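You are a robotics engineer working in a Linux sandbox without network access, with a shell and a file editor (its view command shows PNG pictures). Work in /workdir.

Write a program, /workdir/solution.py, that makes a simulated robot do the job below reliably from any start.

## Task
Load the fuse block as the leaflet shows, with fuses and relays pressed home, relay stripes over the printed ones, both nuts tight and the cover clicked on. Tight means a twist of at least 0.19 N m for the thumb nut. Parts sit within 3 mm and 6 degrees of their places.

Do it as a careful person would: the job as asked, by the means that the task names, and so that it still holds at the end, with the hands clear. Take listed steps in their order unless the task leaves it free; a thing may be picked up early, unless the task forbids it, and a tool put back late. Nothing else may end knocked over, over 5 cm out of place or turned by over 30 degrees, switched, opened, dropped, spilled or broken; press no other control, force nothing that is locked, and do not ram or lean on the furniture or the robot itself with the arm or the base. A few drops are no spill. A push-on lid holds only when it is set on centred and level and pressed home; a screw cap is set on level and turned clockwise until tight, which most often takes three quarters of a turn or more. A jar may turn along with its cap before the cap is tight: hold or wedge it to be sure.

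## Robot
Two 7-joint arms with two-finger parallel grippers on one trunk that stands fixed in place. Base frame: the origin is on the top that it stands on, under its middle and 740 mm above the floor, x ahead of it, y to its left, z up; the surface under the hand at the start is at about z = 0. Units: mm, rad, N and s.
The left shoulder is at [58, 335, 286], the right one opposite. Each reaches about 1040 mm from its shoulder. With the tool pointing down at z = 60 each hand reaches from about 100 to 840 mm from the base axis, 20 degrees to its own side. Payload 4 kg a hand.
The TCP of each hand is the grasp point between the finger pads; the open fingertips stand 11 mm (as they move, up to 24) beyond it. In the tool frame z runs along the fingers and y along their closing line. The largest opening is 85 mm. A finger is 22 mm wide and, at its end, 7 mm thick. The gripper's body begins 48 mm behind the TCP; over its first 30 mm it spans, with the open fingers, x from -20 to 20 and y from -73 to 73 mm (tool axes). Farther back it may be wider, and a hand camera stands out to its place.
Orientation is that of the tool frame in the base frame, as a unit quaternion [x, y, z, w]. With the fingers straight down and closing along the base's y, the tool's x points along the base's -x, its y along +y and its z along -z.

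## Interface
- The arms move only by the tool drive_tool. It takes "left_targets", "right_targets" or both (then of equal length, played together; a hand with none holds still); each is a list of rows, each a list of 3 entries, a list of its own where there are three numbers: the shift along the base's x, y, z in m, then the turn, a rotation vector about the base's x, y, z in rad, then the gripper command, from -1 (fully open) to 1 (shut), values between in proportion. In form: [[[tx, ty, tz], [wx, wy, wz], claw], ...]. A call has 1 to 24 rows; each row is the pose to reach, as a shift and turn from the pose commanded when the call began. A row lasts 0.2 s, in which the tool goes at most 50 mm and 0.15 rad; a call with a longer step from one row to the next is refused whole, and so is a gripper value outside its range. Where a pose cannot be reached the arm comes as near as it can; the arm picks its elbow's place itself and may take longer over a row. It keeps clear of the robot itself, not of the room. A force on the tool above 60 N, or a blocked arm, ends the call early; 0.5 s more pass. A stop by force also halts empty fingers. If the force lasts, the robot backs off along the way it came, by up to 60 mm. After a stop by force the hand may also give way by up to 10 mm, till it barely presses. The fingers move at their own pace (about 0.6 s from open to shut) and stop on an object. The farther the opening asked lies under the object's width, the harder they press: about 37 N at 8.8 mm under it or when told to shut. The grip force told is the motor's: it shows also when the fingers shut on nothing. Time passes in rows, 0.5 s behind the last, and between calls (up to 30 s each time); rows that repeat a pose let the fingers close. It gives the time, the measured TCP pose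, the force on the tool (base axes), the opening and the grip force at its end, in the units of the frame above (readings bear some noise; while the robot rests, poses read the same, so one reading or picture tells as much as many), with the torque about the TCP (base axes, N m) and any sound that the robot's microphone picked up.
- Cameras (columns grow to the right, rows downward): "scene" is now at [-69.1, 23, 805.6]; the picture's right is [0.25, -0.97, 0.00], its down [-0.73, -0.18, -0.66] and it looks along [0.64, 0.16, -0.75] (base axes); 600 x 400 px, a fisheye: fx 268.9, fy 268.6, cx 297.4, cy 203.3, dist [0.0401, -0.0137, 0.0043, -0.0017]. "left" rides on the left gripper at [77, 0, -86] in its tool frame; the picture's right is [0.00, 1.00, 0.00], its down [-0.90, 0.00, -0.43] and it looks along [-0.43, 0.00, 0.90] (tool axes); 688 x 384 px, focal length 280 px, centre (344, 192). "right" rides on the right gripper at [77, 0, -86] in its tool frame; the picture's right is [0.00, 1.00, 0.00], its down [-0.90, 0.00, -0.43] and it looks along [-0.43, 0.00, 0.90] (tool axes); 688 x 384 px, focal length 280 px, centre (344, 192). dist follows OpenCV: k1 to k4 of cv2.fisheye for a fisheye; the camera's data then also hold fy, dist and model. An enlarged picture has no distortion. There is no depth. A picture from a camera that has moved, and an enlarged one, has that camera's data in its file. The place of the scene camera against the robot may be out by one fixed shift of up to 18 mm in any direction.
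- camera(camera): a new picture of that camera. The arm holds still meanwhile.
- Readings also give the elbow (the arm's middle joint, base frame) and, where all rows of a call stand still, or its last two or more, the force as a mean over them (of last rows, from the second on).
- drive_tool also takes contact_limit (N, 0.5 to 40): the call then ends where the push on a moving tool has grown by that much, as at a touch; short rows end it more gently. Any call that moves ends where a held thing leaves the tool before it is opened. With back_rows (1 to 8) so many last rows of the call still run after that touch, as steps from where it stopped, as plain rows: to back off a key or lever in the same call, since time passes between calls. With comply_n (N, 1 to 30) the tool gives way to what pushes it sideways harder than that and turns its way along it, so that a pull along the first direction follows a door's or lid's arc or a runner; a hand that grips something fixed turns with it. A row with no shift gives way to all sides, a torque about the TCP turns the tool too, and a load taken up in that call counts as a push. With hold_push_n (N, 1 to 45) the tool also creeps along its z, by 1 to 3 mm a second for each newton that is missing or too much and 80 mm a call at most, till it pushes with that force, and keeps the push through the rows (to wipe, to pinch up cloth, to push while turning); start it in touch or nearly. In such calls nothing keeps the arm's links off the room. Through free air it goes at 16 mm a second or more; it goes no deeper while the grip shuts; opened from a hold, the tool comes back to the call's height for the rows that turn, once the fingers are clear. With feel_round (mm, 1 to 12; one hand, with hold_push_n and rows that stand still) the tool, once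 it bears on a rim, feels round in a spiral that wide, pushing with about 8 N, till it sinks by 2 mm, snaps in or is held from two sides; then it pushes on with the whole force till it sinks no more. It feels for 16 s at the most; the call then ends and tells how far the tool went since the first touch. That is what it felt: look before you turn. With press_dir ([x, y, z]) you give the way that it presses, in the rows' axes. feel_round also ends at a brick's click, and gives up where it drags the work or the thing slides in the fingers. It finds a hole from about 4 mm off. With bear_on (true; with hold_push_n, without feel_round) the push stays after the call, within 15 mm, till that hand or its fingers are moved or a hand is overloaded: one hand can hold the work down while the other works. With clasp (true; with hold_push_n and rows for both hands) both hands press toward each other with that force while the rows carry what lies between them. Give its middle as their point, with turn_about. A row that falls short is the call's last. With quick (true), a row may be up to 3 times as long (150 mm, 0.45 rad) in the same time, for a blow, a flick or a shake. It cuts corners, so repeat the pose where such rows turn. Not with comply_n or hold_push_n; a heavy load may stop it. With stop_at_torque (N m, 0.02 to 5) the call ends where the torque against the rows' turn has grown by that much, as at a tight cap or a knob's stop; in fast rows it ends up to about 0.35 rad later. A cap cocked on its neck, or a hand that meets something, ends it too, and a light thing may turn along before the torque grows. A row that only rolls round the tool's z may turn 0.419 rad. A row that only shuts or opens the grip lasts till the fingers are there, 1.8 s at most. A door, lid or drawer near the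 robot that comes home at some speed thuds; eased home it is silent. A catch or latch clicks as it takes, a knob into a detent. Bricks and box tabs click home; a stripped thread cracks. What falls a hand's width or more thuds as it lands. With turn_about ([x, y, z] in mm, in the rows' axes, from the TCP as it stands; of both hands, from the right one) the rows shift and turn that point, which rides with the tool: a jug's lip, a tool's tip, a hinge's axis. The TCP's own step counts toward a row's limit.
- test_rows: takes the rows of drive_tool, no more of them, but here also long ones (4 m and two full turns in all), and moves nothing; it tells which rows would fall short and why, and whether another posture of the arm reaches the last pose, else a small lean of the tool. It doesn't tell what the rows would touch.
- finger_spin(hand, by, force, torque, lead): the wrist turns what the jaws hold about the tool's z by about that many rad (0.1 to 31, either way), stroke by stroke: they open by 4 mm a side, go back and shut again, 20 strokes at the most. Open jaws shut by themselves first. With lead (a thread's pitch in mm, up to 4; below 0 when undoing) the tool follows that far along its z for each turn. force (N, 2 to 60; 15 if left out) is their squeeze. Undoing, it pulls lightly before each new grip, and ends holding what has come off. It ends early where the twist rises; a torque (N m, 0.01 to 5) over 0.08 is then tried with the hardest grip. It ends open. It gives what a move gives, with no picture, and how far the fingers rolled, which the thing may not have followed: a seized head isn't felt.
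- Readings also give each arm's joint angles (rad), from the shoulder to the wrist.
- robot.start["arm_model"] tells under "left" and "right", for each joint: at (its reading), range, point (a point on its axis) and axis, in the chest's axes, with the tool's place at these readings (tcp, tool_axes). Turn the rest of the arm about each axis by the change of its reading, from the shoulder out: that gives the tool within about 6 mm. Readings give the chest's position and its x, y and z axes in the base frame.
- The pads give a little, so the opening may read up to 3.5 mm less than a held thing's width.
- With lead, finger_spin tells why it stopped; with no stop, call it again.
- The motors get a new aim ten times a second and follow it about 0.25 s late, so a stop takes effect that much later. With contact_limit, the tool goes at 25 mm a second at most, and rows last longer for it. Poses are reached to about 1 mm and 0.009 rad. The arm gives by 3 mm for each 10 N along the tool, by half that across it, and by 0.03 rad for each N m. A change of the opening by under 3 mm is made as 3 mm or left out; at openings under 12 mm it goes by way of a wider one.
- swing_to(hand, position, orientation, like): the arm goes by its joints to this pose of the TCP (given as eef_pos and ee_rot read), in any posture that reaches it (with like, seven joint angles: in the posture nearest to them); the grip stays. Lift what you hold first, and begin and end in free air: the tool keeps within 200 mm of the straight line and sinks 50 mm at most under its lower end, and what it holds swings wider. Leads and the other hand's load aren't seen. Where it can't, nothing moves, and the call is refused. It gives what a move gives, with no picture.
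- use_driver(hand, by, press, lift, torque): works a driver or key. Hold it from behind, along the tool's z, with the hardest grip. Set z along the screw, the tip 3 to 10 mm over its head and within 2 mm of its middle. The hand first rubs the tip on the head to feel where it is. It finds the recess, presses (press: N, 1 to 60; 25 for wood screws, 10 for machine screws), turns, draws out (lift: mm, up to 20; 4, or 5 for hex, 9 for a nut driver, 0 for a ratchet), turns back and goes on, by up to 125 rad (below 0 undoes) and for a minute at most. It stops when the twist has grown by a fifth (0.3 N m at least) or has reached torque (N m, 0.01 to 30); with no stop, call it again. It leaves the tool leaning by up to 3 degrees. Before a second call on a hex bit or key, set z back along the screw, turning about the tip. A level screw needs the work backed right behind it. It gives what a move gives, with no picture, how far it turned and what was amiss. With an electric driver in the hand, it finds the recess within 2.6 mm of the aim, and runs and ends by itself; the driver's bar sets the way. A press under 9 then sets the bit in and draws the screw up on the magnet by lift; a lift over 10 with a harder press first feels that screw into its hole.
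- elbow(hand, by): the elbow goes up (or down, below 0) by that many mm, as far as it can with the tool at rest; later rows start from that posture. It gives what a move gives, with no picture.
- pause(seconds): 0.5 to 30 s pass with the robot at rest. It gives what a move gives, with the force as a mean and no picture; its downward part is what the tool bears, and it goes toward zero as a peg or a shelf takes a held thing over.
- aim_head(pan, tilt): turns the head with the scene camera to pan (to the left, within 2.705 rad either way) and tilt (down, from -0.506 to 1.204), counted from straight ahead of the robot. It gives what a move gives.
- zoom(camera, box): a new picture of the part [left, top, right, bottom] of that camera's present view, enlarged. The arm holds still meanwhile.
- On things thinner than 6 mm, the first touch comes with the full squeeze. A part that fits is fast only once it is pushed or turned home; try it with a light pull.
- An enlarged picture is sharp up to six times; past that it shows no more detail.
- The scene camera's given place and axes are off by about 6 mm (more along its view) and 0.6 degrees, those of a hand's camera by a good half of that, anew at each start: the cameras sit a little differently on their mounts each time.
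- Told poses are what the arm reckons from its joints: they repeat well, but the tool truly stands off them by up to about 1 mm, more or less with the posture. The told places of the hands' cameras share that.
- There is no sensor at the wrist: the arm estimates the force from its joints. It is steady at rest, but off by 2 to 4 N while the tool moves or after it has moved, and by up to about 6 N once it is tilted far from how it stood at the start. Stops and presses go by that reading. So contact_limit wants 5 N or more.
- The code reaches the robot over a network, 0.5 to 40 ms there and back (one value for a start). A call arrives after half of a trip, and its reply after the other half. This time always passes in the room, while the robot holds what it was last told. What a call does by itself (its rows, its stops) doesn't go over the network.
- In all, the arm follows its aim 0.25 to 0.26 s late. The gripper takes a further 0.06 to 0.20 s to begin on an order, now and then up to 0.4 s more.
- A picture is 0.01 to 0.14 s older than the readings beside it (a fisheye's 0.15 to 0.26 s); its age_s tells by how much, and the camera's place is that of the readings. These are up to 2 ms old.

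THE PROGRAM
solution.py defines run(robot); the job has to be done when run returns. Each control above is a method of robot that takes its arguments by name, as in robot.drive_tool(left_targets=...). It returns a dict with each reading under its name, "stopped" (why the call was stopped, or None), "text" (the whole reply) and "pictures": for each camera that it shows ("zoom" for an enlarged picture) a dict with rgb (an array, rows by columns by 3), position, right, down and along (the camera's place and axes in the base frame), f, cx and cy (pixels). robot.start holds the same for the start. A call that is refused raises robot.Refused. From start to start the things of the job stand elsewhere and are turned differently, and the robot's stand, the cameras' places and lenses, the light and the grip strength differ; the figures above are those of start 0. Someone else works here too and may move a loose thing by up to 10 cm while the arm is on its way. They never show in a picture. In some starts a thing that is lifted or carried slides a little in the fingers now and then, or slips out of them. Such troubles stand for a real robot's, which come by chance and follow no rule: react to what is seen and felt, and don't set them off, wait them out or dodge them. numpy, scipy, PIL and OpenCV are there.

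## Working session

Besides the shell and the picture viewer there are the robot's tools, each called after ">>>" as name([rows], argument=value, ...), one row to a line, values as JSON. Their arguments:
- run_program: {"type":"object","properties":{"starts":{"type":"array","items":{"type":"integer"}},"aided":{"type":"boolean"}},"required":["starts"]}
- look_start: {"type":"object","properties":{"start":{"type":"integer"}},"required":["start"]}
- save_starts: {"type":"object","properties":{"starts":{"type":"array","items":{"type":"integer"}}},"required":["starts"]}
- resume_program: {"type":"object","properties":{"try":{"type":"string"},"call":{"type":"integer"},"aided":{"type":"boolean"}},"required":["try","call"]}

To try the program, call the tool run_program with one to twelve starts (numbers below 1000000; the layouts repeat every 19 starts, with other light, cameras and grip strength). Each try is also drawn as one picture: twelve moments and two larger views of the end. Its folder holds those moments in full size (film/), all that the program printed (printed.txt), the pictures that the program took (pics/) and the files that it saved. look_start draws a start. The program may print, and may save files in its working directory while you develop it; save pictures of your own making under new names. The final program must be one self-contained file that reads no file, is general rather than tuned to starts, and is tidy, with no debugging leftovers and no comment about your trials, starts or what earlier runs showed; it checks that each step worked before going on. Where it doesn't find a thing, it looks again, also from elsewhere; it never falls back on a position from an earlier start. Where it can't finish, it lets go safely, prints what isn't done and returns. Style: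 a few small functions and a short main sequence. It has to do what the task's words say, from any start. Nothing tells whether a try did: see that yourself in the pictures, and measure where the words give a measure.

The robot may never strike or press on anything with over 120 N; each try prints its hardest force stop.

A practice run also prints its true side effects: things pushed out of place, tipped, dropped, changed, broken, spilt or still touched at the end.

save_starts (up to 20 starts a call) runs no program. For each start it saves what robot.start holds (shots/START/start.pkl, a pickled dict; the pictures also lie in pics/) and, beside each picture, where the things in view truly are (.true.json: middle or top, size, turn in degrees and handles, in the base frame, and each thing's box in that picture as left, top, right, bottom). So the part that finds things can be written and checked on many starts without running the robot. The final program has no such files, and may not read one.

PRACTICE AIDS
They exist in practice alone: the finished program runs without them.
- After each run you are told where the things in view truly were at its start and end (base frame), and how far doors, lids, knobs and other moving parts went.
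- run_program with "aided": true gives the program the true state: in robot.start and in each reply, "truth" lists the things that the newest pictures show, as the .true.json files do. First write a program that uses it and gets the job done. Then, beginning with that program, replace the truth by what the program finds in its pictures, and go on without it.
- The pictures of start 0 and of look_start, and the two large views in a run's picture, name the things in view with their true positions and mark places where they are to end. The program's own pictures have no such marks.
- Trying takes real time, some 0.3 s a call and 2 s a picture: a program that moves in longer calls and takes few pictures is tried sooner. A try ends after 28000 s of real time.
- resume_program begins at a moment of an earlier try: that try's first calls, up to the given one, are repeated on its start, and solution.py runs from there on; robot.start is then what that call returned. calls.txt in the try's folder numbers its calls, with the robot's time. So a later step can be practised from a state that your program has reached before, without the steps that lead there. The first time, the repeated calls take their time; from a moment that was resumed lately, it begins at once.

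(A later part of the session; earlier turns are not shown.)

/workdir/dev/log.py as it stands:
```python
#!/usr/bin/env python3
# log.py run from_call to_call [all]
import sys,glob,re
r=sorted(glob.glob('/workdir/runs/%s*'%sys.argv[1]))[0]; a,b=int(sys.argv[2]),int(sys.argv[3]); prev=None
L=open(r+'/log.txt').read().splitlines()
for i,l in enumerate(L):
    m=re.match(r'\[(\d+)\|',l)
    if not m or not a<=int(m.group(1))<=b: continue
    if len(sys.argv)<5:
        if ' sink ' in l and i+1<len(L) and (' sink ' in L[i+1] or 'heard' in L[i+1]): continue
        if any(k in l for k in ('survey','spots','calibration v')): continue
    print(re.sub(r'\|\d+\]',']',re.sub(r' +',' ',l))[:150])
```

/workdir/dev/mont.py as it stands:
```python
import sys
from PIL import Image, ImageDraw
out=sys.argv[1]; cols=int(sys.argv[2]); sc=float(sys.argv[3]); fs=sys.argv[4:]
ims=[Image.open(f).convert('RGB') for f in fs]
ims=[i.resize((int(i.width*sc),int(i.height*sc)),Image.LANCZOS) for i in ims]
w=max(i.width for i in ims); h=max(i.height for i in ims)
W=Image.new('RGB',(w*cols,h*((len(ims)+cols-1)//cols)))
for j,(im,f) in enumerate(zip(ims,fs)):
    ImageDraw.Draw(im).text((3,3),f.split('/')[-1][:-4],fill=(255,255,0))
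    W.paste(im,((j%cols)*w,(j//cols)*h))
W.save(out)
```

View /workdir/pics/m.png

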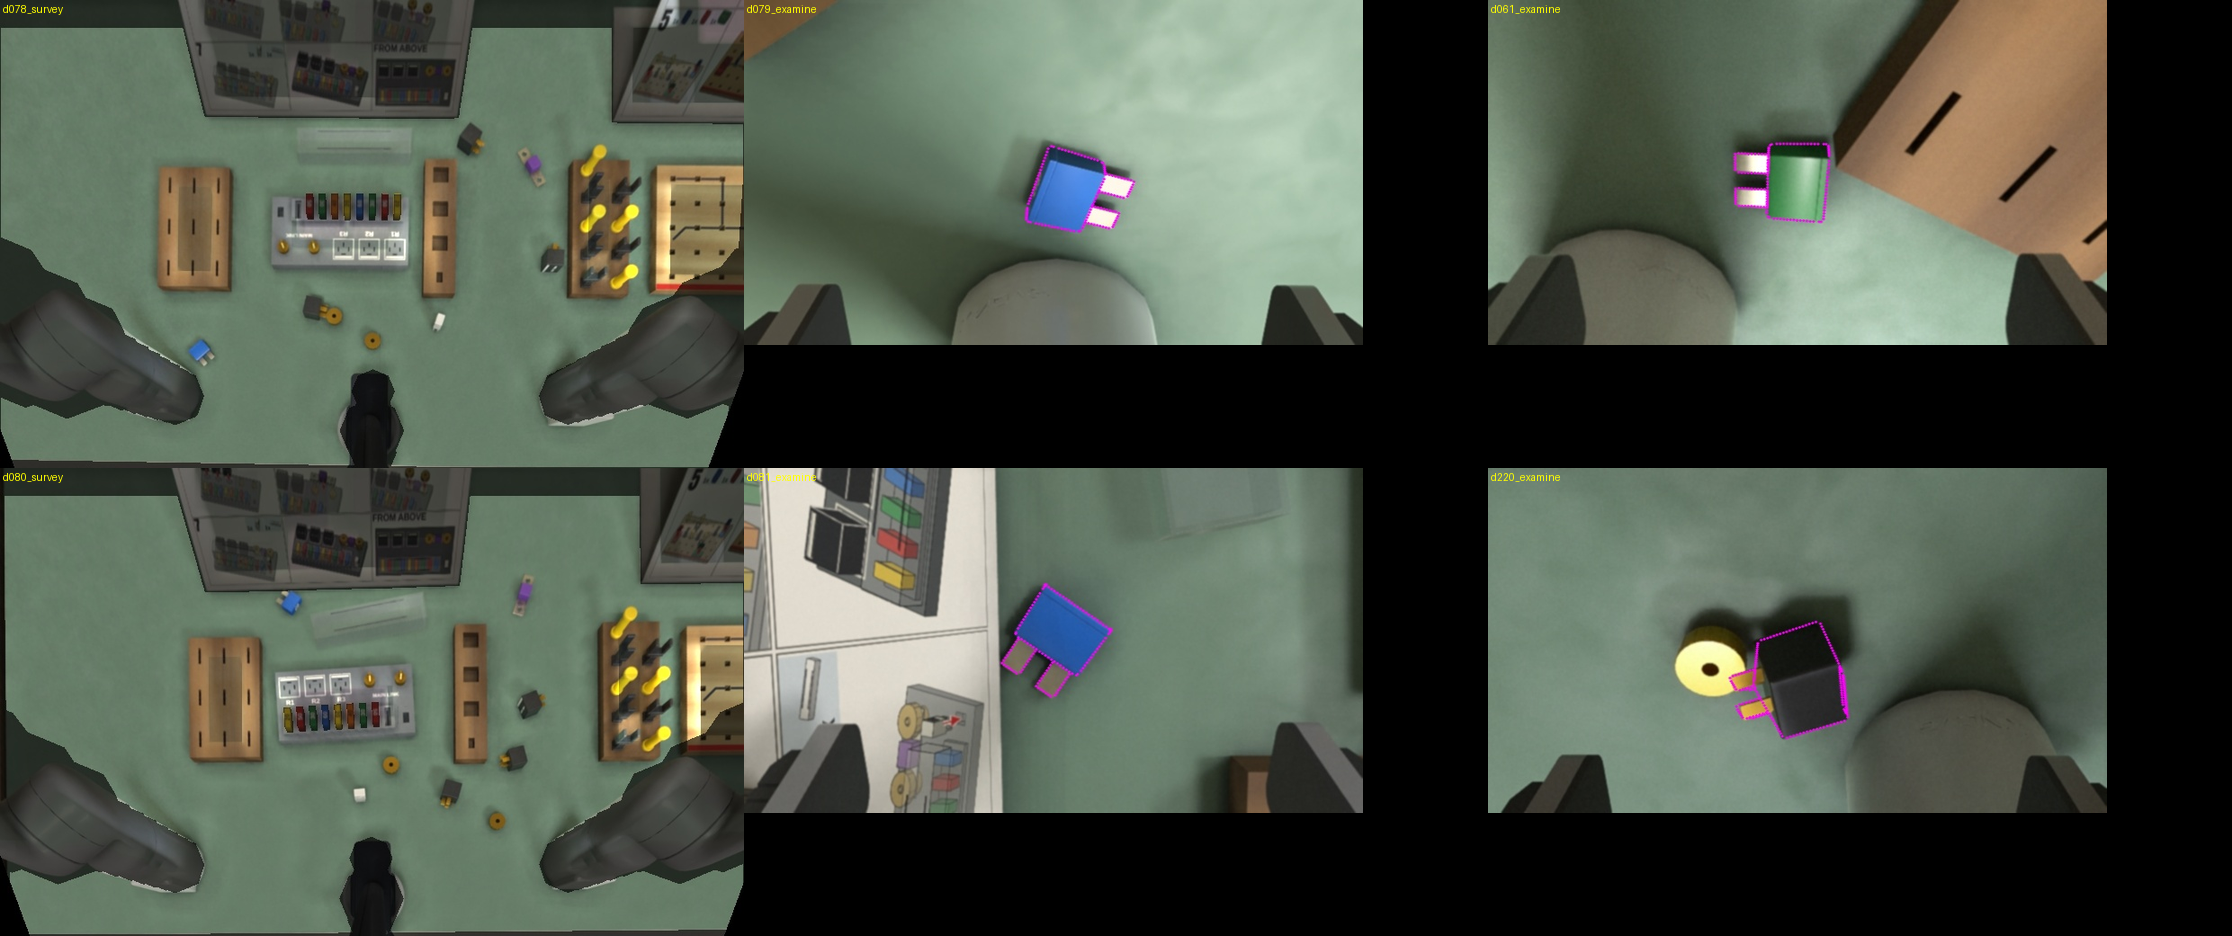

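```bash
cd /workdir; grep -n "PRINT\|PLAN fuse puller" runs/041_start46/log.txt | cut -c1-170; grep -n "PRINT\|PLAN fuse puller\|PLAN nut" runs/041_start47/log.txt | cut -c1-170
```

```text
70:[250|452] PRINT blue fuse 4: stopped (left hand): the held thing left the tool; the commanded pose is now the measured one
139:[506|908] PRINT green fuse 7: the part cannot be taken
144:[521|932] PRINT green fuse 7: the part cannot be taken
149:[534|954] PRINT green fuse 7: the part cannot be taken
154:[547|977] PRINT green fuse 7: the part cannot be taken
159:[560|999] PRINT green fuse 7: the part cannot be taken
164:[574|1021] PRINT green fuse 7: the part cannot be taken
227:[788|1389] PRINT relay 2: the fingers came down on something
251:[887|1549] PRINT relay 3: stopped (left hand): the held thing left the tool; the commanded pose is now the measured one
372:[1339|2356] PRINT nut 1: stopped in row 14 (right hand): the held thing left the tool; the commanded pose is now the measured one
480:[1754|3051] PLAN fuse puller right w 18.0 m 6 z [ 0.  0. -1.] landing None
545:[1883|3257] PRINT fuse puller: the part is not in its seat
602:[2143|3726] PRINT fuse puller: the part is not in sight
661:[2408|4209] PRINT fuse puller: the part is not in sight
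676:[2443|4257] PRINT Not done: green fuse 7, fuse puller
71:[256|432] PRINT blue fuse 4: the fingers missed the part
195:[726|1203] PRINT relay 2: the fingers came down on something
203:[741|1229] PRINT relay 2: the fingers came down on something
281:[1001|1674] PLAN nut 1 right w 26.0 m 6 z [-0.25 -0.06 -0.97] landing (array([ 320., -500.,    0.]), array([0., 0., 1.]))
287:[1021|1704] PLAN nut 1 right w 26.0 m 6 z [ 0. -0. -1.] landing None
425:[1592|2702] PRINT nut 1: the nut does not come tight
513:[1958|3253] PRINT nut 2: the part is not in sight
582:[2247|3675] PRINT nut 2: the part is not in sight
648:[2516|4078] PLAN fuse puller right w 12.0 m 6 z [-0.47 -0.16 -0.87] landing (array([ 230., -230.,    0.]), array([0., 0., 1.]))
661:[2560|4146] PLAN fuse puller right w 18.0 m 6 z [-0.  0. -1.] landing None
663:[2568|4155] PRINT fuse puller: the fingers missed the part
690:[2645|4248] PLAN fuse puller right w 12.0 m 6 z [-0.03  0.05 -1.  ] landing None
692:[2653|4262] PRINT fuse puller: the fingers missed the part
720:[2753|4403] PLAN fuse puller left w 18.0 m 6 z [ 0.  0. -1.] landing None
762:[2834|4563] PRINT fuse puller: the part does not go in
777:[2885|4643] PLAN fuse puller right w 18.0 m 6 z [-0.  0. -1.] landing None
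779:[2893|4652] PRINT fuse puller: the fingers missed the part
789:[2921|4696] PLAN fuse puller right w 18.0 m 6 z [-0.  0. -1.] landing None
798:[2937|4720] PRINT fuse puller: the part is not in its seat
804:[2950|4736] PLAN fuse puller right w 18.0 m 6 z [ 0.  0. -1.] landing None
834:[3034|4874] PRINT Not done: nut 2
```

```bash
cd /workdir; python3 dev/log.py 041_start46 1745 1920 all
```

```text
[1751] find 0.79
[1751] survey d192 [266.8 28.6 0. -0. -0. -96.4] cpu 105.96
[1751] spots 191@294,-228 103@28,-383 100@21,-369 75@148,394
[1754] examine d193 q 0.67 at [ 296.1 -227.4 25.5] up [0. 0. 1.] 167.42 0.75142807 0
[1754] PLAN fuse puller right w 18.0 m 6 z [ 0. 0. -1.] landing None
[1757] pick d194 q 0.7 at [ 295.7 -226.2 25.6] up [0. 0. 1.] 1 [-0. 0. 1.]
[1764] block d195 q 0.75 [-1.2 0.2 0.4 -0.1 0.1 0.5]
[1764] in hand d196 q 0.47 at [223.8 -68. 83.4] up [0. 0. 1.] [-8.3 0.9 1. 0.2 13.7 -0. ]
[1767] call right drive_tool stopped in row 10 (right hand): CONTACT
[1770] touch 12.43 [ 0.41 0.68 12.43] [0.3 1.3 0.8]
[1771] block d197 q 0.79 [ 0.3 0.1 -0.2 -0.3 0. 0. ]
[1771] in hand d198 q 0.6 at [226.6 -64.9 45.4] up [0. 0. 1.] [-1.4 -0.1 -0.2 -0.2 0.9 -0.1]
[1774] call right drive_tool stopped in row 5 (right hand): CONTACT
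[1777] touch 12.69 [-0.41 -0.4 12.69] [0.7 1.4 1.5]
[1778] call right drive_tool the right tool went since the first touch: [-0.3, 0.7, -0.1]
[1778] felt [-0.51 0.5 12.79] [-3.1 -0.4 7.4]
[1780] block d199 q 0.78 [-0.2 -0.2 0.2 -0.2 0.1 0. ]
[1780] in hand d200 q 0.69 at [228.1 -61.5 82.3] up [0. 0. 1.] [-2.6 0.2 2.2 0.2 13.5 -0.1]
[1781] call right drive_tool right hand out of reach, approached as far as the arm can: row 2 (row 2: joint 4 at its end (1 is at the shoulder); short
[1782] call right drive_tool right hand out of reach, approached as far as the arm can: row 1 (row 1: joint 4 at its end (1 is at the shoulder); short
[1783] call right drive_tool right hand out of reach, approached as far as the arm can: row 5 (row 5: joint 4 at its end (1 is at the shoulder); short
[1787] call right drive_tool right hand out of reach, approached as far as the arm can: row 1 (row 1: joint 4 at its end (1 is at the shoulder); short
[1790] call right drive_tool right hand out of reach, approached as far as the arm can: row 1 (row 1: joint 4 at its end (1 is at the shoulder); short
[1794] call right drive_tool right hand out of reach, approached as far as the arm can: row 1 (row 1: joint 4 at its end (1 is at the shoulder); short
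[1796] touch 43.33 [ 9.94 11.39 30.43] [ 1. 2.2 -1.9]
[1797] block d201 q 0.86 [ 0.1 0.4 -0.2 0.1 0.2 -0. ]
[1797] in hand d202 q 0.67 at [236.4 -48.9 59. ] up [0. 0. 1.] [ 7.1 -0.3 3.9 0. 0.4 -0. ]
[1799] call right drive_tool right hand out of reach, approached as far as the arm can: row 3 (row 3: joint 4 at its end (1 is at the shoulder); short
[1800] call right drive_tool right hand out of reach, approached as far as the arm can: row 3 (row 3: joint 4 at its end (1 is at the shoulder); short
[1805] call right drive_tool right hand out of reach, approached as far as the arm can: row 1 (row 1: joint 4 at its end (1 is at the shoulder); short
[1808] call right drive_tool right hand out of reach, approached as far as the arm can: row 1 (row 1: joint 4 at its end (1 is at the shoulder); short
[1812] touch 35.25 [15.06 18.54 23.75] [-0.2 -1.1 -2.6]
[1813] call right drive_tool right hand out of reach, approached as far as the arm can: row 2 (row 2: joint 4 at its end (1 is at the shoulder); short
[1813] felt [16.46 21.04 14.65] [0.5 3.6 6.4]
[1815] block d203 q 0.78 [-8.6 -1.2 0.6 -0.1 0.2 -0.9]
[1815] in hand d204 q 0.48 at [242.7 -41. 81.3] up [0. 0. 1.] [ 5.4 0.3 3.1 -0. -0. -0.1]
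[1816] call right drive_tool right hand out of reach, approached as far as the arm can: row 1 (row 1: joint 4 at its end (1 is at the shoulder); short
[1817] call right drive_tool right hand out of reach, approached as far as the arm can: row 2 (row 2: joint 4 at its end (1 is at the shoulder); short
[1818] call right drive_tool right hand out of reach, approached as far as the arm can: row 4 (row 4: joint 4 at its end (1 is at the shoulder); short
[1822] call right drive_tool right hand out of reach, approached as far as the arm can: row 1 (row 1: joint 4 at its end (1 is at the shoulder); short
[1825] call right drive_tool right hand out of reach, approached as far as the arm can: row 1 (row 1: joint 4 at its end (1 is at the shoulder); short
[1829] call right drive_tool right hand out of reach, approached as far as the arm can: row 1 (row 1: joint 4 at its end (1 is at the shoulder); short
[1831] touch 42.5 [22.25 18.8 30. ] [-0.4 0.3 -1.3]
[1832] block d205 q 0.79 [ 0. 0.5 -0. 0. -0. -0.1]
[1832] in hand d206 q 0.57 at [245.7 -46.6 49.3] up [0. 0. 1.] [-13. -1.3 -5.2 -0.1 12.9 -0.1]
[1834] call right drive_tool right hand out of reach, approached as far as the arm can: row 2 (row 2: joint 4 at its end (1 is at the shoulder); short
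[1835] call right drive_tool right hand out of reach, approached as far as the arm can: row 2 (row 2: joint 4 at its end (1 is at the shoulder); short
[1839] touch 27.72 [22.75 17.42 25.42] [0.8 2.6 1. ]
[1840] call right drive_tool right hand out of reach, approached as far as the arm can: row 2 (row 2: joint 4 at its end (1 is at the shoulder); short
[1840] felt [23.15 19.62 23.62] [ 1.7 -2.4 6.2]
[1842] block d207 q 0.81 [-0. -0.1 0.1 -0.1 0.1 0.1]
[1842] in hand d208 q 0.6 at [243.5 -51.5 72.1] up [0. 0. 1.] [-9. -0.6 -6.8 -0.2 1.2 0.1]
[1843] call right drive_tool right hand out of reach, approached as far as the arm can: row 1 (row 1: joint 4 at its end (1 is at the shoulder); short
[1844] call right drive_tool right hand out of reach, approached as far as the arm can: row 1 (row 1: joint 4 at its end (1 is at the shoulder); short
[1845] call right drive_tool right hand out of reach, approached as far as the arm can: row 2 (row 2: joint 4 at its end (1 is at the shoulder); short
[1850] call right drive_tool right hand out of reach, approached as far as the arm can: row 1 (row 1: joint 4 at its end (1 is at the shoulder); short
[1854] call right drive_tool right hand out of reach, approached as far as the arm can: row 1 (row 1: joint 4 at its end (1 is at the shoulder); short
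[1857] call right drive_tool right hand out of reach, approached as far as the arm can: row 1 (row 1: joint 4 at its end (1 is at the shoulder); short
[1858] touch 42.26 [31.1 19.2 31.26] [-0.6 0.2 -2.7]
[1859] block d209 q 0.71 [ 0.1 -0. 0.4 0.1 0.2 -0. ]
[1859] in hand d210 q 0.49 at [252.4 -45.3 55.6] up [0. 0. 1.] [-0.1 -0.1 0.3 -0.1 0.8 0.1]
[1861] call right drive_tool right hand out of reach, approached as far as the arm can: row 3 (row 3: joint 4 at its end (1 is at the shoulder); short
[1862] call right drive_tool right hand out of reach, approached as far as the arm can: row 2 (row 2: joint 4 at its end (1 is at the shoulder); short
[1867] call right drive_tool right hand out of reach, approached as far as the arm can: row 1 (row 1: joint 4 at its end (1 is at the shoulder); short
[1871] call right drive_tool right hand out of reach, approached as far as the arm can: row 1 (row 1: joint 4 at its end (1 is at the shoulder); short
[1875] touch 31.96 [33.21 20.5 11.66] [ 0.4 0.2 -1.5]
[1875] pressed 0 [-34.14 25.79 33.2 ] [ 0.4 0.2 -1.5]
[1883] block d211 q 0.8 [-0.9 -0. 0.3 -0.1 0.2 -0.1]
[1883] seated d212 q 0.0 at [224.9 -54.9 32.5] up [0. 0. 1.] [ 0. -0. 0. -0. -0. 0.]
[1883] PRINT fuse puller: the part is not in its seat
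[1890] find 0.79
[1890] survey d213 [267. 37.3 0. -0. -0. -97.5] cpu 111.03
[1890] spots 106@21,-369 100@28,-383 73@147,391
[1893] examine d214 q 0.0 at [130. 403. 25.5] up [0. 0. 1.] -115.9 -0.52183634 0
[1893] spots 106@21,-369 100@28,-383 73@147,391
[1901] examine d215 q 0.0 at [123. 407. 9.] up [0. 1. 0.] -259.8 -0.5997209 0
[1909] spots -50@154,326
[1916] examine d216 q 0.0 at [130.5 331. 25.5] up [0. 0. 1.] -71.22 -0.14825575 0
[1920] spots
```

```bash
cd /workdir; python3 dev/log.py 041_start47 2500 2990 | cut -c1-140
```

```text
[2500] examine d313 q 0.0 at [685. 143.5 6. ] up [1. 0. 0.] 6.55 0.010899707 0
[2504] examine d314 q 0.09 at [598.3 20.4 14.2] up [1. 0. 0.] 20.38 0.032935757 9
[2507] examine d315 q 0.0 at [616. 56.5 9. ] up [0. 1. 0.] -304.08 -0.6444484 0
[2510] examine d316 q 0.0 at [628. 25. 9.] up [0. 1. 0.] 10.34 0.022842037 0
[2516] PLAN fuse puller right w 12.0 m 6 z [-0.47 -0.16 -0.87] landing (array([ 230., -230., 0.]), array([0., 0., 1.]))
[2524] pick d317 q 0.47 at [ 147.4 -260.6 23.7] up [0. 0. 1.] 2 [ 0.11 -0.08 0.99]
[2539] find 0.75
[2542] examine d319 q 0.02 at [ 653. -432. 31.2] up [0. 1. 0.] 21.55 0.054119095 22
[2545] examine d320 q 0.05 at [ 585.6 -406.8 9. ] up [0. 1. 0.] 17.8 0.053321477 0
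[2548] examine d321 q 0.01 at [ 629.5 -420.3 28.4] up [1. 0. 0.] 20.6 0.037674423 22
[2551] examine d322 q 0.0 at [ 605. -413. 9.] up [0. 1. 0.] 14.4 0.04333278 0
[2554] examine d323 q 0.67 at [ 230.9 -228.5 25.5] up [0. 0. 1.] 72.26 0.33251414 0
[2557] examine d324 q 0.55 at [ 399.3 -309.5 31.8] up [0. 1. 0.] 92.45 0.24183021 22
[2560] examine d325 q 0.51 at [ 656.5 -491.4 15.3] up [1. 0. 0.] 354.33 0.660701 9
[2560] PLAN fuse puller right w 18.0 m 6 z [-0. 0. -1.] landing None
[2565] pick d326 q 0.21 at [ 658.3 -489.1 11.7] up [1. 0. 0.] 2 [ 1. -0.01 0.01]
[2568] PRINT fuse puller: the fingers missed the part
[2575] find 0.39
[2578] examine d328 q 0.29 at [ 468.8 -191. 6. ] up [1. 0. 0.] 321.37 0.7106101 0
[2581] examine d329 q 0.0 at [ 471. -387.5 25.5] up [0. 0. 1.] -131.86 -0.55380714 0
[2584] examine d330 q 0.47 at [ 474.6 -191.7 6. ] up [1. 0. 0.] 306.36 0.6675861 0
[2587] examine d331 q 0.0 at [ 481. -359. 25.5] up [0. 0. 1.] -125.78 -0.54637367 0
[2590] examine d332 q 0.0 at [ 475.5 -386. 25.5] up [0. 0. 1.] -124.4 -0.5394585 0
[2593] examine d333 q 0.38 at [ 375.9 -309.1 31.5] up [0. 1. 0.] 79.27 0.18024112 22
[2596] examine d334 q 0.42 at [ 581.6 -411.9 6. ] up [1. 0. 0.] 112.57 0.24849895 0
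[2600] examine d335 q 0.43 at [ 478.9 -176.8 5.9] up [1. 0. 0.] 398.13 0.7112634 0
[2603] examine d336 q 0.0 at [ 484. -360.5 9. ] up [0. 1. 0.] -243.54 -0.65572447 0
[2606] examine d337 q 0.4 at [ 487.8 -181.3 6. ] up [1. 0. 0.] 359.71 0.71648073 0
[2609] examine d338 q 0.0 at [ 484. -359. 9.] up [0. 1. 0.] -246.81 -0.6614153 0
[2612] examine d339 q 0.0 at [ 484.5 -377. 9. ] up [0. 1. 0.] -244.57 -0.6620639 0
[2615] examine d340 q 0.29 at [ 359. -308.5 18.3] up [0. 1. 0.] 45.91 0.07593955 9
[2620] examine d341 q 0.07 at [ 617.3 -412.7 6. ] up [1. 0. 0.] 18.59 0.031885225 0
[2627] examine d342 q 0.52 at [ 398.8 -309.3 14.9] up [1. 0. 0.] 130.68 0.27970797 9
[2630] examine d343 q 0.38 at [ 384.4 -308.3 14.8] up [1. 0. 0.] 188.9 0.39427987 9
[2636] examine d344 q 0.39 at [ 489.5 -153.1 6. ] up [1. 0. 0.] 301.42 0.66531914 0
[2639] examine d345 q 0.46 at [ 491.9 -159.9 6. ] up [1. 0. 0.] 249.88 0.53628725 0
[2642] examine d346 q 0.39 at [ 491.7 -150.8 6. ] up [1. 0. 0.] 317.2 0.69875956 0
[2645] examine d347 q 0.52 at [472.7 12.6 17.6] up [0. 1. 0.] 223.58 0.5628913 9
[2645] PLAN fuse puller right w 12.0 m 6 z [-0.03 0.05 -1. ] landing None
[2650] pick d348 q 0.12 at [471.7 9.2 20.7] up [0. 1. 0.] 2 [0.1 1. 0.01]
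[2653] PRINT fuse puller: the fingers missed the part
[2661] find 0.75
[2665] examine d350 q 0.2 at [487.1 -3.3 6. ] up [1. 0. 0.] 337.34 0.7524044 0
[2671] examine d351 q 0.28 at [ 511.3 -131. 6. ] up [1. 0. 0.] 227.53 0.5067942 0
[2674] examine d352 q 0.27 at [488.5 -16.9 6. ] up [1. 0. 0.] 239.73 0.5472642 0
[2677] examine d353 q 0.19 at [ 514.5 -128.6 6. ] up [1. 0. 0.] 268.9 0.61773974 0
[2680] examine d354 q 0.42 at [492.6 -48.1 9. ] up [0. 1. 0.] 125.63 0.3884176 0
[2683] examine d355 q 0.42 at [ 515.4 -145.7 6. ] up [1. 0. 0.] 255.61 0.58305097 0
[2689] examine d356 q 0.32 at [639.6 29.1 6. ] up [1. 0. 0.] 66.27 0.14935297 0
[2693] examine d357 q 0.07 at [513. -22.7 6. ] up [1. 0. 0.] 172.66 0.35171756 0
[2700] examine d358 q 0.32 at [498. -91.1 9. ] up [0. 1. 0.] 267.44 0.6282378 0
[2703] examine d359 q 0.3 at [493.4 -64.3 25.5] up [0. 0. 1.] 345.85 0.61495185 0
[2706] examine d360 q 0.35 at [ 500.5 -107.5 9. ] up [0. 1. 0.] 251.46 0.60303116 0
[2709] examine d361 q 0.32 at [500.5 -95.5 9. ] up [0. 1. 0.] 336.11 0.7059616 0
[2712] examine d362 q 0.33 at [ 518.2 -185.6 6. ] up [1. 0. 0.] 269.65 0.5038272 0
[2719] examine d363 q 0.0 at [642.5 24. 6. ] up [1. 0. 0.] 16.7 0.028512863 0
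[2729] examine d364 q 0.23 at [ 232.6 -220.5 9. ] up [0. 1. 0.] 4.94 0.014323978 0
[2732] examine d365 q 0.32 at [ 383.9 -313.2 9. ] up [0. 1. 0.] 194.91 0.53239775 0
[2736] examine d366 q 0.0 at [ 100.5 -452. 25.5] up [0. 0. 1.] -145.88 -0.57865876 0
[2743] examine d367 q 0.45 at [ 530.6 -167.1 6. ] up [1. 0. 0.] 70.55 0.15775912 0
[2746] examine d368 q 0.38 at [ 534.3 -192.4 6. ] up [1. 0. 0.] 29.47 0.06582624 0
[2750] examine d369 q 0.31 at [ 573.3 -450.1 9. ] up [0. 1. 0.] 257.12 0.67842597 0
[2753] examine d370 q 0.88 at [ 231.8 -227.9 25.5] up [0. 0. 1.] 77.08 0.33380958 0
[2753] PLAN fuse puller left w 18.0 m 6 z [ 0. 0. -1.] landing None
[2760] pick d371 q 0.57 at [ 231.9 -229.8 25.4] up [0. 0. 1.] 1 [-0. -0. 1.]
[2767] block d372 q 0.81 [-0.2 3.5 0.1 0.1 0.2 -0.4]
[2767] in hand d373 q 0.43 at [ 411.1 -103.1 84.4] up [0. 0. 1.] [-13.9 -0.4 1.2 -0.5 13.6 0.1]
[2770] call left drive_tool stopped in row 10 (left hand): CONTACT
[2774] touch 12.01 [-0.76 0.28 12.21] [-0.2 1.6 1.5]
[2775] block d374 q 0.75 [-0.2 -0.3 0.3 -0.2 0.1 0.1]
[2775] in hand d375 q 0.51 at [ 406.4 -118.2 47.4] up [0. 0. 1.] [ 8.4 -0.6 2. -0.5 -0.7 -0.1]
[2778] call left drive_tool stopped in row 6 (left hand): CONTACT
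[2782] touch 14.49 [-0.09 0.12 14.49] [-1. 2.2 2. ]
[2783] call left drive_tool the left tool went since the first touch: [11.5, 4.1, -1.2]
[2783] felt [11.51 4.02 13.39] [-1.7 3.3 7.1]
[2785] block d376 q 0.77 [ 4.2 -7.3 0.1 -0.1 0.1 -3.1]
[2785] in hand d377 q 0.54 at [ 418.2 -102.2 78. ] up [0. 0. 1.] [-9.8 0.4 -0.6 0.1 13.2 0.3]
[2788] call left drive_tool stopped in row 9 (left hand): CONTACT
[2791] touch 12.08 [-0.33 0.34 11.98] [-0.1 3. 1.8]
[2792] block d378 q 0.75 [-0.4 0.4 0.2 -0.2 0.1 0. ]
[2792] in hand d379 q 0.63 at [ 419.6 -115.4 49. ] up [0. 0. 1.] [ 7.3 0.1 3.5 0.1 -0.4 -0. ]
[2795] call left drive_tool stopped in row 5 (left hand): CONTACT
[2798] touch 16.41 [-0.72 0.3 15.91] [-0.1 2.4 1.1]
[2799] call left drive_tool the left tool went since the first touch: [-1.4, -4.6, -2.9]
[2799] felt [-1.82 -4.7 13.01] [3.3 6.7 4.3]
[2801] block d380 q 0.75 [-6.7 2.4 -0.7 -0. -0.1 0.2]
[2801] in hand d381 q 0.53 at [ 413.3 -109.5 78. ] up [0. 0. 1.] [-7.9 -0.6 -3.5 0.1 1.7 -0.1]
[2804] call left drive_tool stopped in row 8 (left hand): CONTACT
[2808] touch 16.6 [-2.95 -1.81 16.6 ] [0.2 2.1 2.7]
[2809] block d382 q 0.73 [-0.1 0. 0.5 -0.3 0.2 0.1]
[2809] in hand d383 q 0.7 at [ 413.9 -124.8 49.3] up [0. 0. 1.] [ 7.3 1.1 4. 0.2 0.6 -0.1]
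[2812] call left drive_tool stopped in row 8 (left hand): CONTACT
[2815] touch 12.99 [ 0.45 -0.39 12.99] [0. 2.4 1.6]
[2816] call left drive_tool the left tool went since the first touch: [-3.8, -4.9, -0.3]
[2816] felt [-3.35 -5.39 12.59] [-0.5 0.3 8.5]
[2818] block d384 q 0.76 [-0. -0.4 0.3 -0.2 0.1 -0. ]
[2818] in hand d385 q 0.6 at [ 412.1 -110.3 73.6] up [0. 0. 1.] [-8.8 -0.8 -4.4 -0.2 0.5 -0. ]
[2821] call left drive_tool stopped in row 10 (left hand): CONTACT
[2825] touch 8.16 [-0.16 1.76 8.16] [0.1 1.5 2.3]
[2826] block d386 q 0.78 [ 0. 0.4 -0.4 -0.2 0.1 -0. ]
[2826] in hand d387 q 0.69 at [ 416.8 -122.5 48.4] up [0. 0. 1.] [ 8.9 0.8 4.9 0. 0.1 -0. ]
[2829] call left drive_tool stopped in row 6 (left hand): CONTACT
[2832] touch 16.38 [ 0.21 0.02 16.38] [0.6 3.3 2.5]
[2833] call left drive_tool the left tool went since the first touch: [-5.9, -7.1, 0.1]
[2833] felt [-5.59 -7.08 16.38] [3.3 7.8 7.7]
[2834] PRINT fuse puller: the part does not go in
[2847] find 0.77
[2850] examine d389 q 0.48 at [516.3 -49.4 6. ] up [1. 0. 0.] 268.0 0.61313814 0
[2855] examine d390 q 0.25 at [ 602.9 -443.5 6. ] up [1. 0. 0.] 301.2 0.7024175 0
[2858] examine d391 q 0.0 at [ 682.2 -464.1 15. ] up [1. 0. 0.] 19.19 0.04064794 9
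[2863] examine d392 q 0.43 at [516.9 -71.9 9. ] up [0. 1. 0.] 188.88 0.6000972 0
[2867] examine d393 q 0.2 at [ 585.5 -451.6 9. ] up [0. 1. 0.] 253.68 0.6823856 0
[2871] examine d394 q 0.5 at [ 521.1 -102.5 9. ] up [0. 1. 0.] 152.03 0.48103955 0
[2874] examine d395 q 0.73 at [ 260.3 -110.3 25.5] up [0. 0. 1.] 90.78 0.41662735 0
[2877] examine d396 q 0.34 at [515.9 -48.9 9. ] up [0. 1. 0.] 224.02 0.42841968 0
[2881] examine d397 q 0.25 at [ 603.2 -469.4 9. ] up [0. 1. 0.] 291.09 0.55435354 0
[2885] examine d398 q 0.55 at [ 655.9 -504.7 15.6] up [1. 0. 0.] 345.16 0.63512707 9
[2885] PLAN fuse puller right w 18.0 m 6 z [-0. 0. -1.] landing None
[2890] pick d399 q 0.21 at [ 659.3 -501.6 14.7] up [1. 0. 0.] 2 [ 1. -0.02 -0.01]
[2893] PRINT fuse puller: the fingers missed the part
[2900] find 0.44
[2903] examine d401 q 0.28 at [ 474.4 -224.5 29.3] up [1. 0. 0.] 424.98 0.7522419 22
[2906] examine d402 q 0.0 at [ 473.5 -388. 25.5] up [0. 0. 1.] -115.77 -0.52577096 0
[2909] examine d403 q 0.0 at [ 469.5 -389.5 25.5] up [0. 0. 1.] -124.77 -0.54436314 0
[2912] examine d404 q 0.43 at [ 496. -203.3 9. ] up [0. 1. 0.] 205.21 0.6145038 0
[2917] examine d405 q 0.03 at [ 642. -428. 31.2] up [0. 1. 0.] 20.5 0.052819412 22
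[2921] examine d406 q 0.85 at [ 260.8 -109.7 25.5] up [0. 0. 1.] 124.83 0.5713021 0
[2921] PLAN fuse puller right w 18.0 m 6 z [-0. 0. -1.] landing None
[2924] pick d407 q 0.7 at [ 259.9 -110. 25.5] up [0. 0. 1.] 1 [ 0. -0. 1.]
[2931] block d408 q 0.82 [1.4 5. 0.3 0.1 0.1 0.1]
[2931] in hand d409 q 0.67 at [ 418.7 -125.4 83.8] up [0. 0. 1.] [-17.1 0.6 1.5 0. 16.6 -0. ]
[2934] call right drive_tool stopped in row 15 (right hand): CONTACT
[2934] touch 1.66 [0.67 2.92 1.66] [ 0.8 0.2 -0.4]
[2934] pressed 0 [20.3 -1.19 5.31] [ 0.8 0.2 -0.4]
[2937] block d410 q 0.87 [-0.7 -0.4 0.4 0.4 0.3 -0.1]
[2937] seated d411 q 0.0 at [ 415.5 -114.5 32.1] up [0. 0. 1.] [ 0. -0. 0. 0. 0. 0.]
[2937] PRINT fuse puller: the part is not in its seat
[2943] find 0.77
[2947] examine d413 q 0.41 at [454.9 -32.7 6. ] up [1. 0. 0.] 311.04 0.70188475 0
[2950] examine d414 q 0.73 at [394.1 -61. 6. ] up [1. 0. 0.] 301.72 0.65862566 0
[2950] PLAN fuse puller right w 18.0 m 6 z [ 0. 0. -1.] landing None
[2953] pick d415 q 0.62 at [393.9 -59.8 6. ] up [1. 0. 0.] 1 [ 1. 0. -0.]
[2966] in hand d416 q 0.52 at [ 252.7 -126.9 146.9] up [1. 0. 0.] [ 1.5 0.7 -3.1 0.6 -0.1 0.1]
[2978] block d417 q 0.82 [-0.6 3.1 0.1 0. 0.2 -0.5]
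[2978] in hand d418 q 0.47 at [ 418.7 -108.2 83.5] up [0. 0. 1.] [ 7.3 0. 0.4 -0.1 0.9 -0.1]
[2981] call left drive_tool stopped in row 12 (left hand): CONTACT
[2985] touch 11.6 [ 0.38 0.26 11.4 ] [-1.7 0.1 1.1]
[2986] block d419 q 0.79 [0.1 0.2 0.1 0. 0.2 0.1]
[2986] in hand d420 q 0.51 at [ 415.3 -128.1 44.9] up [0. 0. 1.] [-12.2 -0.2 -0.2 -0. -0.1 0. ]
[2989] call left drive_tool stopped in row 5 (left hand): CONTACT
```

```bash
cd /workdir; python3 dev/mont.py pics/m.png 3 0.9 runs/041_start46/d19[3468]* runs/041_start46/d200* runs/041_start46/d202* runs/041_start47/d37[135]* runs/041_start47/d409* runs/041_start47/d418* runs/041_start47/d420*
```

```text
(no output)
```

View /workdir/pics/m.png

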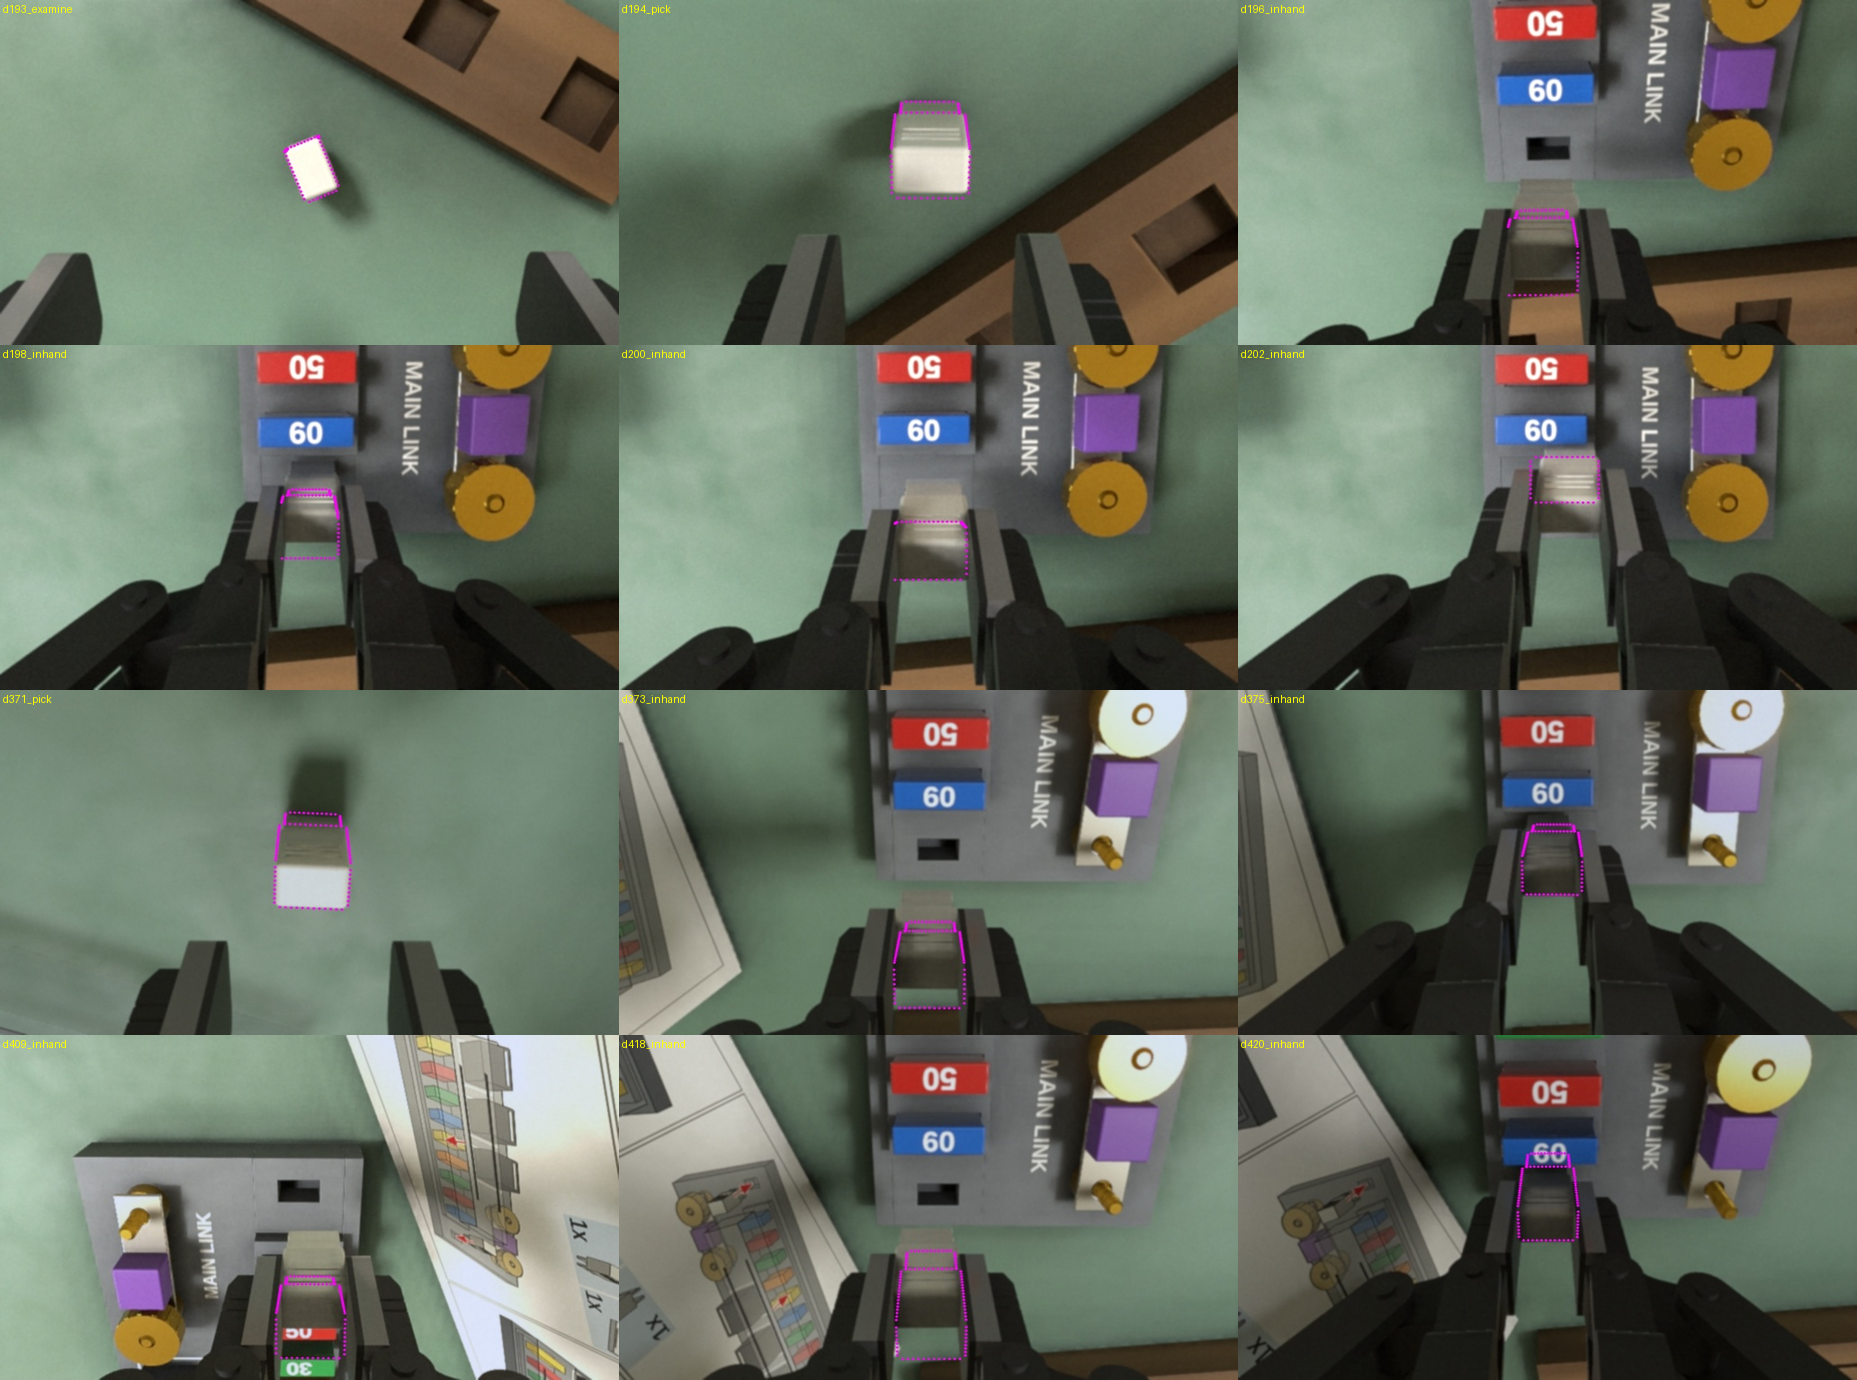

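```bash
cd /workdir; grep -n "survey" runs/041_start47/log.txt | awk '{print $1,$3,$4,$5,$6,$7,$8,$9}' | sed -n '1,3p;18,40p'; python3 dev/log.py 041_start47 1021 1100 | cut -c1-150; python3 dev/log.py 041_start47 1540 1660 | cut -c1-150
```

```text
1:[9|20] d001 [ 374.1 -214.6 0. 0. 0.
12:[43|93] d002 [ 379.4 -208.3 0. 0. 0.
19:[64|143] d005 [ 379.2 -208.2 0. 0. 0.
212:[768|1285] d100 [ 377.6 -207.3 0. 0. 0.
232:[848|1400] d110 [ 378. -207.4 0. 0. 0.
238:[869|1443] d113 [ 378. -207.4 0. 0. 0.
260:[946|1568] d123 [ 377.8 -207.3 0. 0. 0.
266:[972|1622] d126 [ 377.9 -207.4 0. 0. 0.
278:[998|1669] d133 [ 377.9 -207.4 0. 0. 0.
284:[1018|1698] d136 [ 377.7 -207.3 0. 0. 0.
427:[1604|2721] d175 [ 377.8 -206.6 0. 0. 0.
442:[1664|2828] d182 [ 378.1 -206.6 0. 0. 0.
515:[1964|3259] d231 [ 377.9 -206.5 0. 0. 0.
584:[2253|3681] d276 [ 377.9 -206.5 0. 0. 0.
651:[2539|4112] d318 [ 377.9 -206.5 0. 0. 0.
665:[2575|4170] d327 [ 376. -207.1 0. 0. 0.
694:[2661|4271] d349 [ 377.1 -207.3 0. 0. 0.
764:[2847|4589] d388 [ 381. -210.9 0. 0. 0.
781:[2900|4667] d400 [ 382.7 -211.4 0. 0. 0.
800:[2943|4727] d412 [ 380. -210.9 0. 0. 0.
821:[3003|4825] d423 [ 380.4 -211. 0. 0. 0.
[1021] examine d137 q 0.92 at [ 319.7 -499.2 9. ] up [0. 0. 1.] 337.63 0.7931098 0
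[1021] PLAN nut 1 right w 26.0 m 6 z [ 0. -0. -1.] landing None
[1024] pick d138 q 0.99 at [ 319.6 -498.8 9.1] up [0. 0. 1.] 1 [-0. -0. 1.]
[1032] block d139 q 0.85 [ 2.1 2.9 -0.1 0. -0.2 0.5]
[1032] in hand d140 q 0.81 at [ 348.1 -166.3 66.9] up [0. 0. 1.] [-1.2 -0.5 0.4 0. 1.1 -0. ]
[1035] call right drive_tool stopped in row 13 (right hand): CONTACT
[1035] touch -0.06 [ 0.1 0.15 -0.06] [0.2 0.1 1.7]
[1035] pressed 0 [ 1.37 0.37 -0.41] [0.2 0.1 1.7]
[1038] block d141 q 0.87 [-0. -0.3 -0. 0.1 0. -0.1]
[1038] seated d142 q 0.88 at [ 345.2 -163.4 44.9] up [0. 0. 1.] [ 0. 0.1 -0.2 -0. 0. 0. ]
[1048] holder right -1 [ 0.47 -0.42 -9.15] [ 1.4 -0.3 23.5]
[1050] block d143 q 0.83 [-2.3 0.4 -0.5 0.1 0. -0.7]
[1050] seated d144 q 0.9 at [ 345.4 -165.4 44.6] up [0. 0. 1.] [-0. 0. 0. -0. 0. 0.]
[1055] stroke 0.2 6.21 10.5 [-5. 3.9 9.7] 0.1 [ 1.3 -0.4 23.2]
[1060] stroke 0.1 5.81 8.7 [-4.9 1.1 10.1] 0.13 [ 1.1 -0.3 23.2]
[1065] stroke 0.2 5.71 10.4 [-5.2 3.5 10.7] 0.07 [ 1.4 -0.4 23. ]
[1070] stroke 0.2 5.81 7.8 [-5.6 2.4 10.5] 0.17 [ 1.5 -0.4 23.2]
[1075] stroke 0.2 6.01 9.9 [-4.8 4.2 10.7] 0.13 [ 1.8 -0.6 23.1]
[1080] stroke 0.1 5.81 10.1 [-5. 2.6 10.3] 0.12 [ 1.9 -0.5 23.1]
[1084] block d145 q 0.75 [-0. -0.3 -0.2 0. -0. -0.1]
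[1084] seated d146 q 0.94 at [ 345.8 -165.4 43.7] up [0. 0. 1.] [-0. 0. -0.8 -0. 0. -0. ]
[1089] stroke 0.1 5.51 9.8 [-3.5 3.8 9.7] 0.1 [ 1.6 -0.4 23.4]
[1094] stroke 0.4 5.41 9.1 [-3.4 4.5 10.4] 0.16 [ 1.6 -0.5 23.2]
[1099] stroke 0.3 5.21 7.4 [-3.3 2.5 8. ] 0.04 [ 1.6 -0.5 23.3]
[1541] stroke 3.1 3.61 11.1 [-2.8 0.4 3.6] 0.6 [ 0.6 -0.7 26.7]
[1546] stroke 2.6 3.51 8.9 [-2.3 -0.1 4. ] 0.63 [ 0.7 -0.3 24.9]
[1551] stroke 2.5 3.61 9.8 [-3.3 -0.6 3.9] 0.56 [ 0.6 -0.5 24.9]
[1556] stroke 3.5 3.41 13.0 [-3.1 -1.9 3.9] 0.69 [ 0.4 -0.5 26. ]
[1560] block d173 q 0.74 [-0.1 0.6 0.2 0.2 0.1 -0. ]
[1560] seated d174 q 0.86 at [ 345.7 -164.8 38.9] up [0. 0. 1.] [-0. 0. -5.9 0. 0. -0. ]
[1565] stroke 3.0 3.21 9.3 [-2.8 0.6 4.3] 0.71 [ 0.6 -0.3 26.3]
[1570] stroke 2.8 3.71 9.7 [-3.4 1.5 6.9] 0.72 [ 0.2 -0.2 24.6]
[1575] stroke 2.6 3.61 11.4 [-2.6 0. 4.8] 0.63 [ 0.8 -0.7 26.9]
[1580] stroke 2.7 3.61 10.2 [-4.1 1.2 6.4] 0.68 [ 0.4 -0.3 25.1]
[1585] stroke 2.6 3.61 11.6 [-2.3 0.5 3.4] 0.75 [ 0.9 -0.5 27. ]
[1590] stroke 2.7 3.71 9.1 [-4. 0. 4.] 0.53 [ 1.1 -0.3 26.5]
[1592] PRINT nut 1: the nut does not come tight
[1604] find 0.76
[1608] block d176 q 0.86 [ 1.6 2.6 0. 0.2 -0.1 0.4]
[1608] seated d177 q 0.93 at [ 345.3 -162.9 38.9] up [0. 0. 1.] [ 0. 0. -6.2 0. -0. -0. ]
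[1618] holder right -1 [ 0.37 -0.1 -9.24] [ 0.6 -1.5 26.4]
[1620] block d178 q 0.83 [-2.3 0.3 -0.6 0.1 0. -0.6]
[1620] seated d179 q 0.83 at [ 345.5 -164.9 39.3] up [0. 0. 1.] [-0. -0. -5.4 -0. 0. -0. ]
[1625] stroke 3.8 2.71 12.6 [-4.8 0.8 7.2] 0.62 [ 0.3 -1.4 25.7]
[1630] stroke 3.0 3.01 8.8 [-3.5 -0.4 3.7] 0.52 [ 0.9 -1.8 27.2]
[1635] stroke 2.6 3.21 8.9 [-4.6 0. 4.7] 0.62 [ 0.2 -1.9 26.8]
[1640] stroke 2.7 3.01 10.6 [-3.1 -1.1 3.7] 0.76 [ 0.6 -1.5 26.5]
[1645] stroke 2.7 2.91 10.7 [-4.8 -0.6 6. ] 0.56 [ 0.6 -1.2 25.3]
[1650] stroke 2.8 3.11 10.3 [-2.2 0.4 4.2] 0.51 [ 0.5 -1.1 26.7]
[1654] block d180 q 0.79 [ 0.1 0.2 -0.2 0.1 0. -0.2]
[1654] seated d181 q 0.88 at [ 345.6 -164.7 38.8] up [0. 0. 1.] [-0. -0. -5.6 -0. 0. -0. ]
```

```bash
cd /workdir; python3 dev/mont.py pics/m.png 3 0.8 runs/041_start47/d002* runs/041_start47/d231* runs/041_start47/d318* runs/041_start47/d327* runs/041_start47/d349* runs/041_start47/d400*; python3 dev/log.py 041_start47 1100 1545 | grep "stroke\|seated" | awk '{ if ($2=="stroke") printf "%s/%s ", $3, $(NF-4); else print "| " $0 }' | cut -c1-200 | sed 's/seated.*up \[0. 0. 1.\]//'
```

```text
0.4/-0.03 0.1/0.15 0.3/0.1 | [1118]  [-0. 0. -1.6 -0. -0. 0. ]
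0.1/0.01 0.4/0.1 -0.0/0.14 0.2/0.08 0.3/[ 0.1/[ | [1152]  [-0. 0. -2.3 -0. -0. -0. ]
0.1/0.08 0.2/-0.03 0.3/0.15 0.1/[ 0.1/[ 0.1/0.09 | [1186]  [-0. 0. -3.1 -0. -0. 0. ]
0.3/0.11 0.3/[ -0.0/0.17 0.3/0.13 0.5/0.08 0.5/0.13 | [1220]  [-0. -0. -3.8 -0. -0. -0. ]
0.1/0.13 0.4/0.04 0.1/0.13 0.4/[ 0.4/0.19 0.6/0.2 | [1254]  [-0. -0. -4.5 -0. -0. 0. ]
0.5/[ 0.3/0.19 0.4/0.08 0.6/0.2 0.6/0.17 0.2/0.22 | [1288]  [-0. -0. -4.9 -0. -0. 0. ]
0.3/0.06 0.6/0.19 0.5/[ 0.1/0.16 0.2/0.05 0.2/0.31 | [1322]  [-0. -0. -5.5 -0. 0. 0. ]
2.1/0.19 1.2/0.13 1.4/0.06 1.6/0.09 1.6/0.11 2.3/0.09 | [1356]  [-0. 0. -5.7 0. 0. 0. ]
1.5/0.12 2.0/0.09 1.8/0.27 2.0/0.38 1.4/0.48 2.0/[ | [1390]  [-0. -0. -5.8 -0. 0. 0. ]
1.4/0.57 2.3/0.36 3.0/0.5 2.0/0.44 1.9/0.26 2.0/[ | [1424]  [-0. -0. -5.4 -0. 0. 0. ]
2.4/0.56 2.2/0.56 2.3/0.54 2.3/0.41 2.3/[ 2.4/0.61 | [1458]  [-0. -0. -5.5 -0. 0. 0. ]
2.2/0.73 2.5/0.65 2.4/0.6 2.5/0.58 2.2/0.58 2.3/0.63 | [1492]  [-0. -0. -5.6 -0. 0. 0. ]
2.4/0.65 2.6/[ 2.7/0.54 2.5/0.51 2.4/0.58 2.4/0.62 | [1526]  [-0. -0. -5.5 -0. 0. 0. ]
2.1/0.62 2.7/0.65 3.1/0.6 
```

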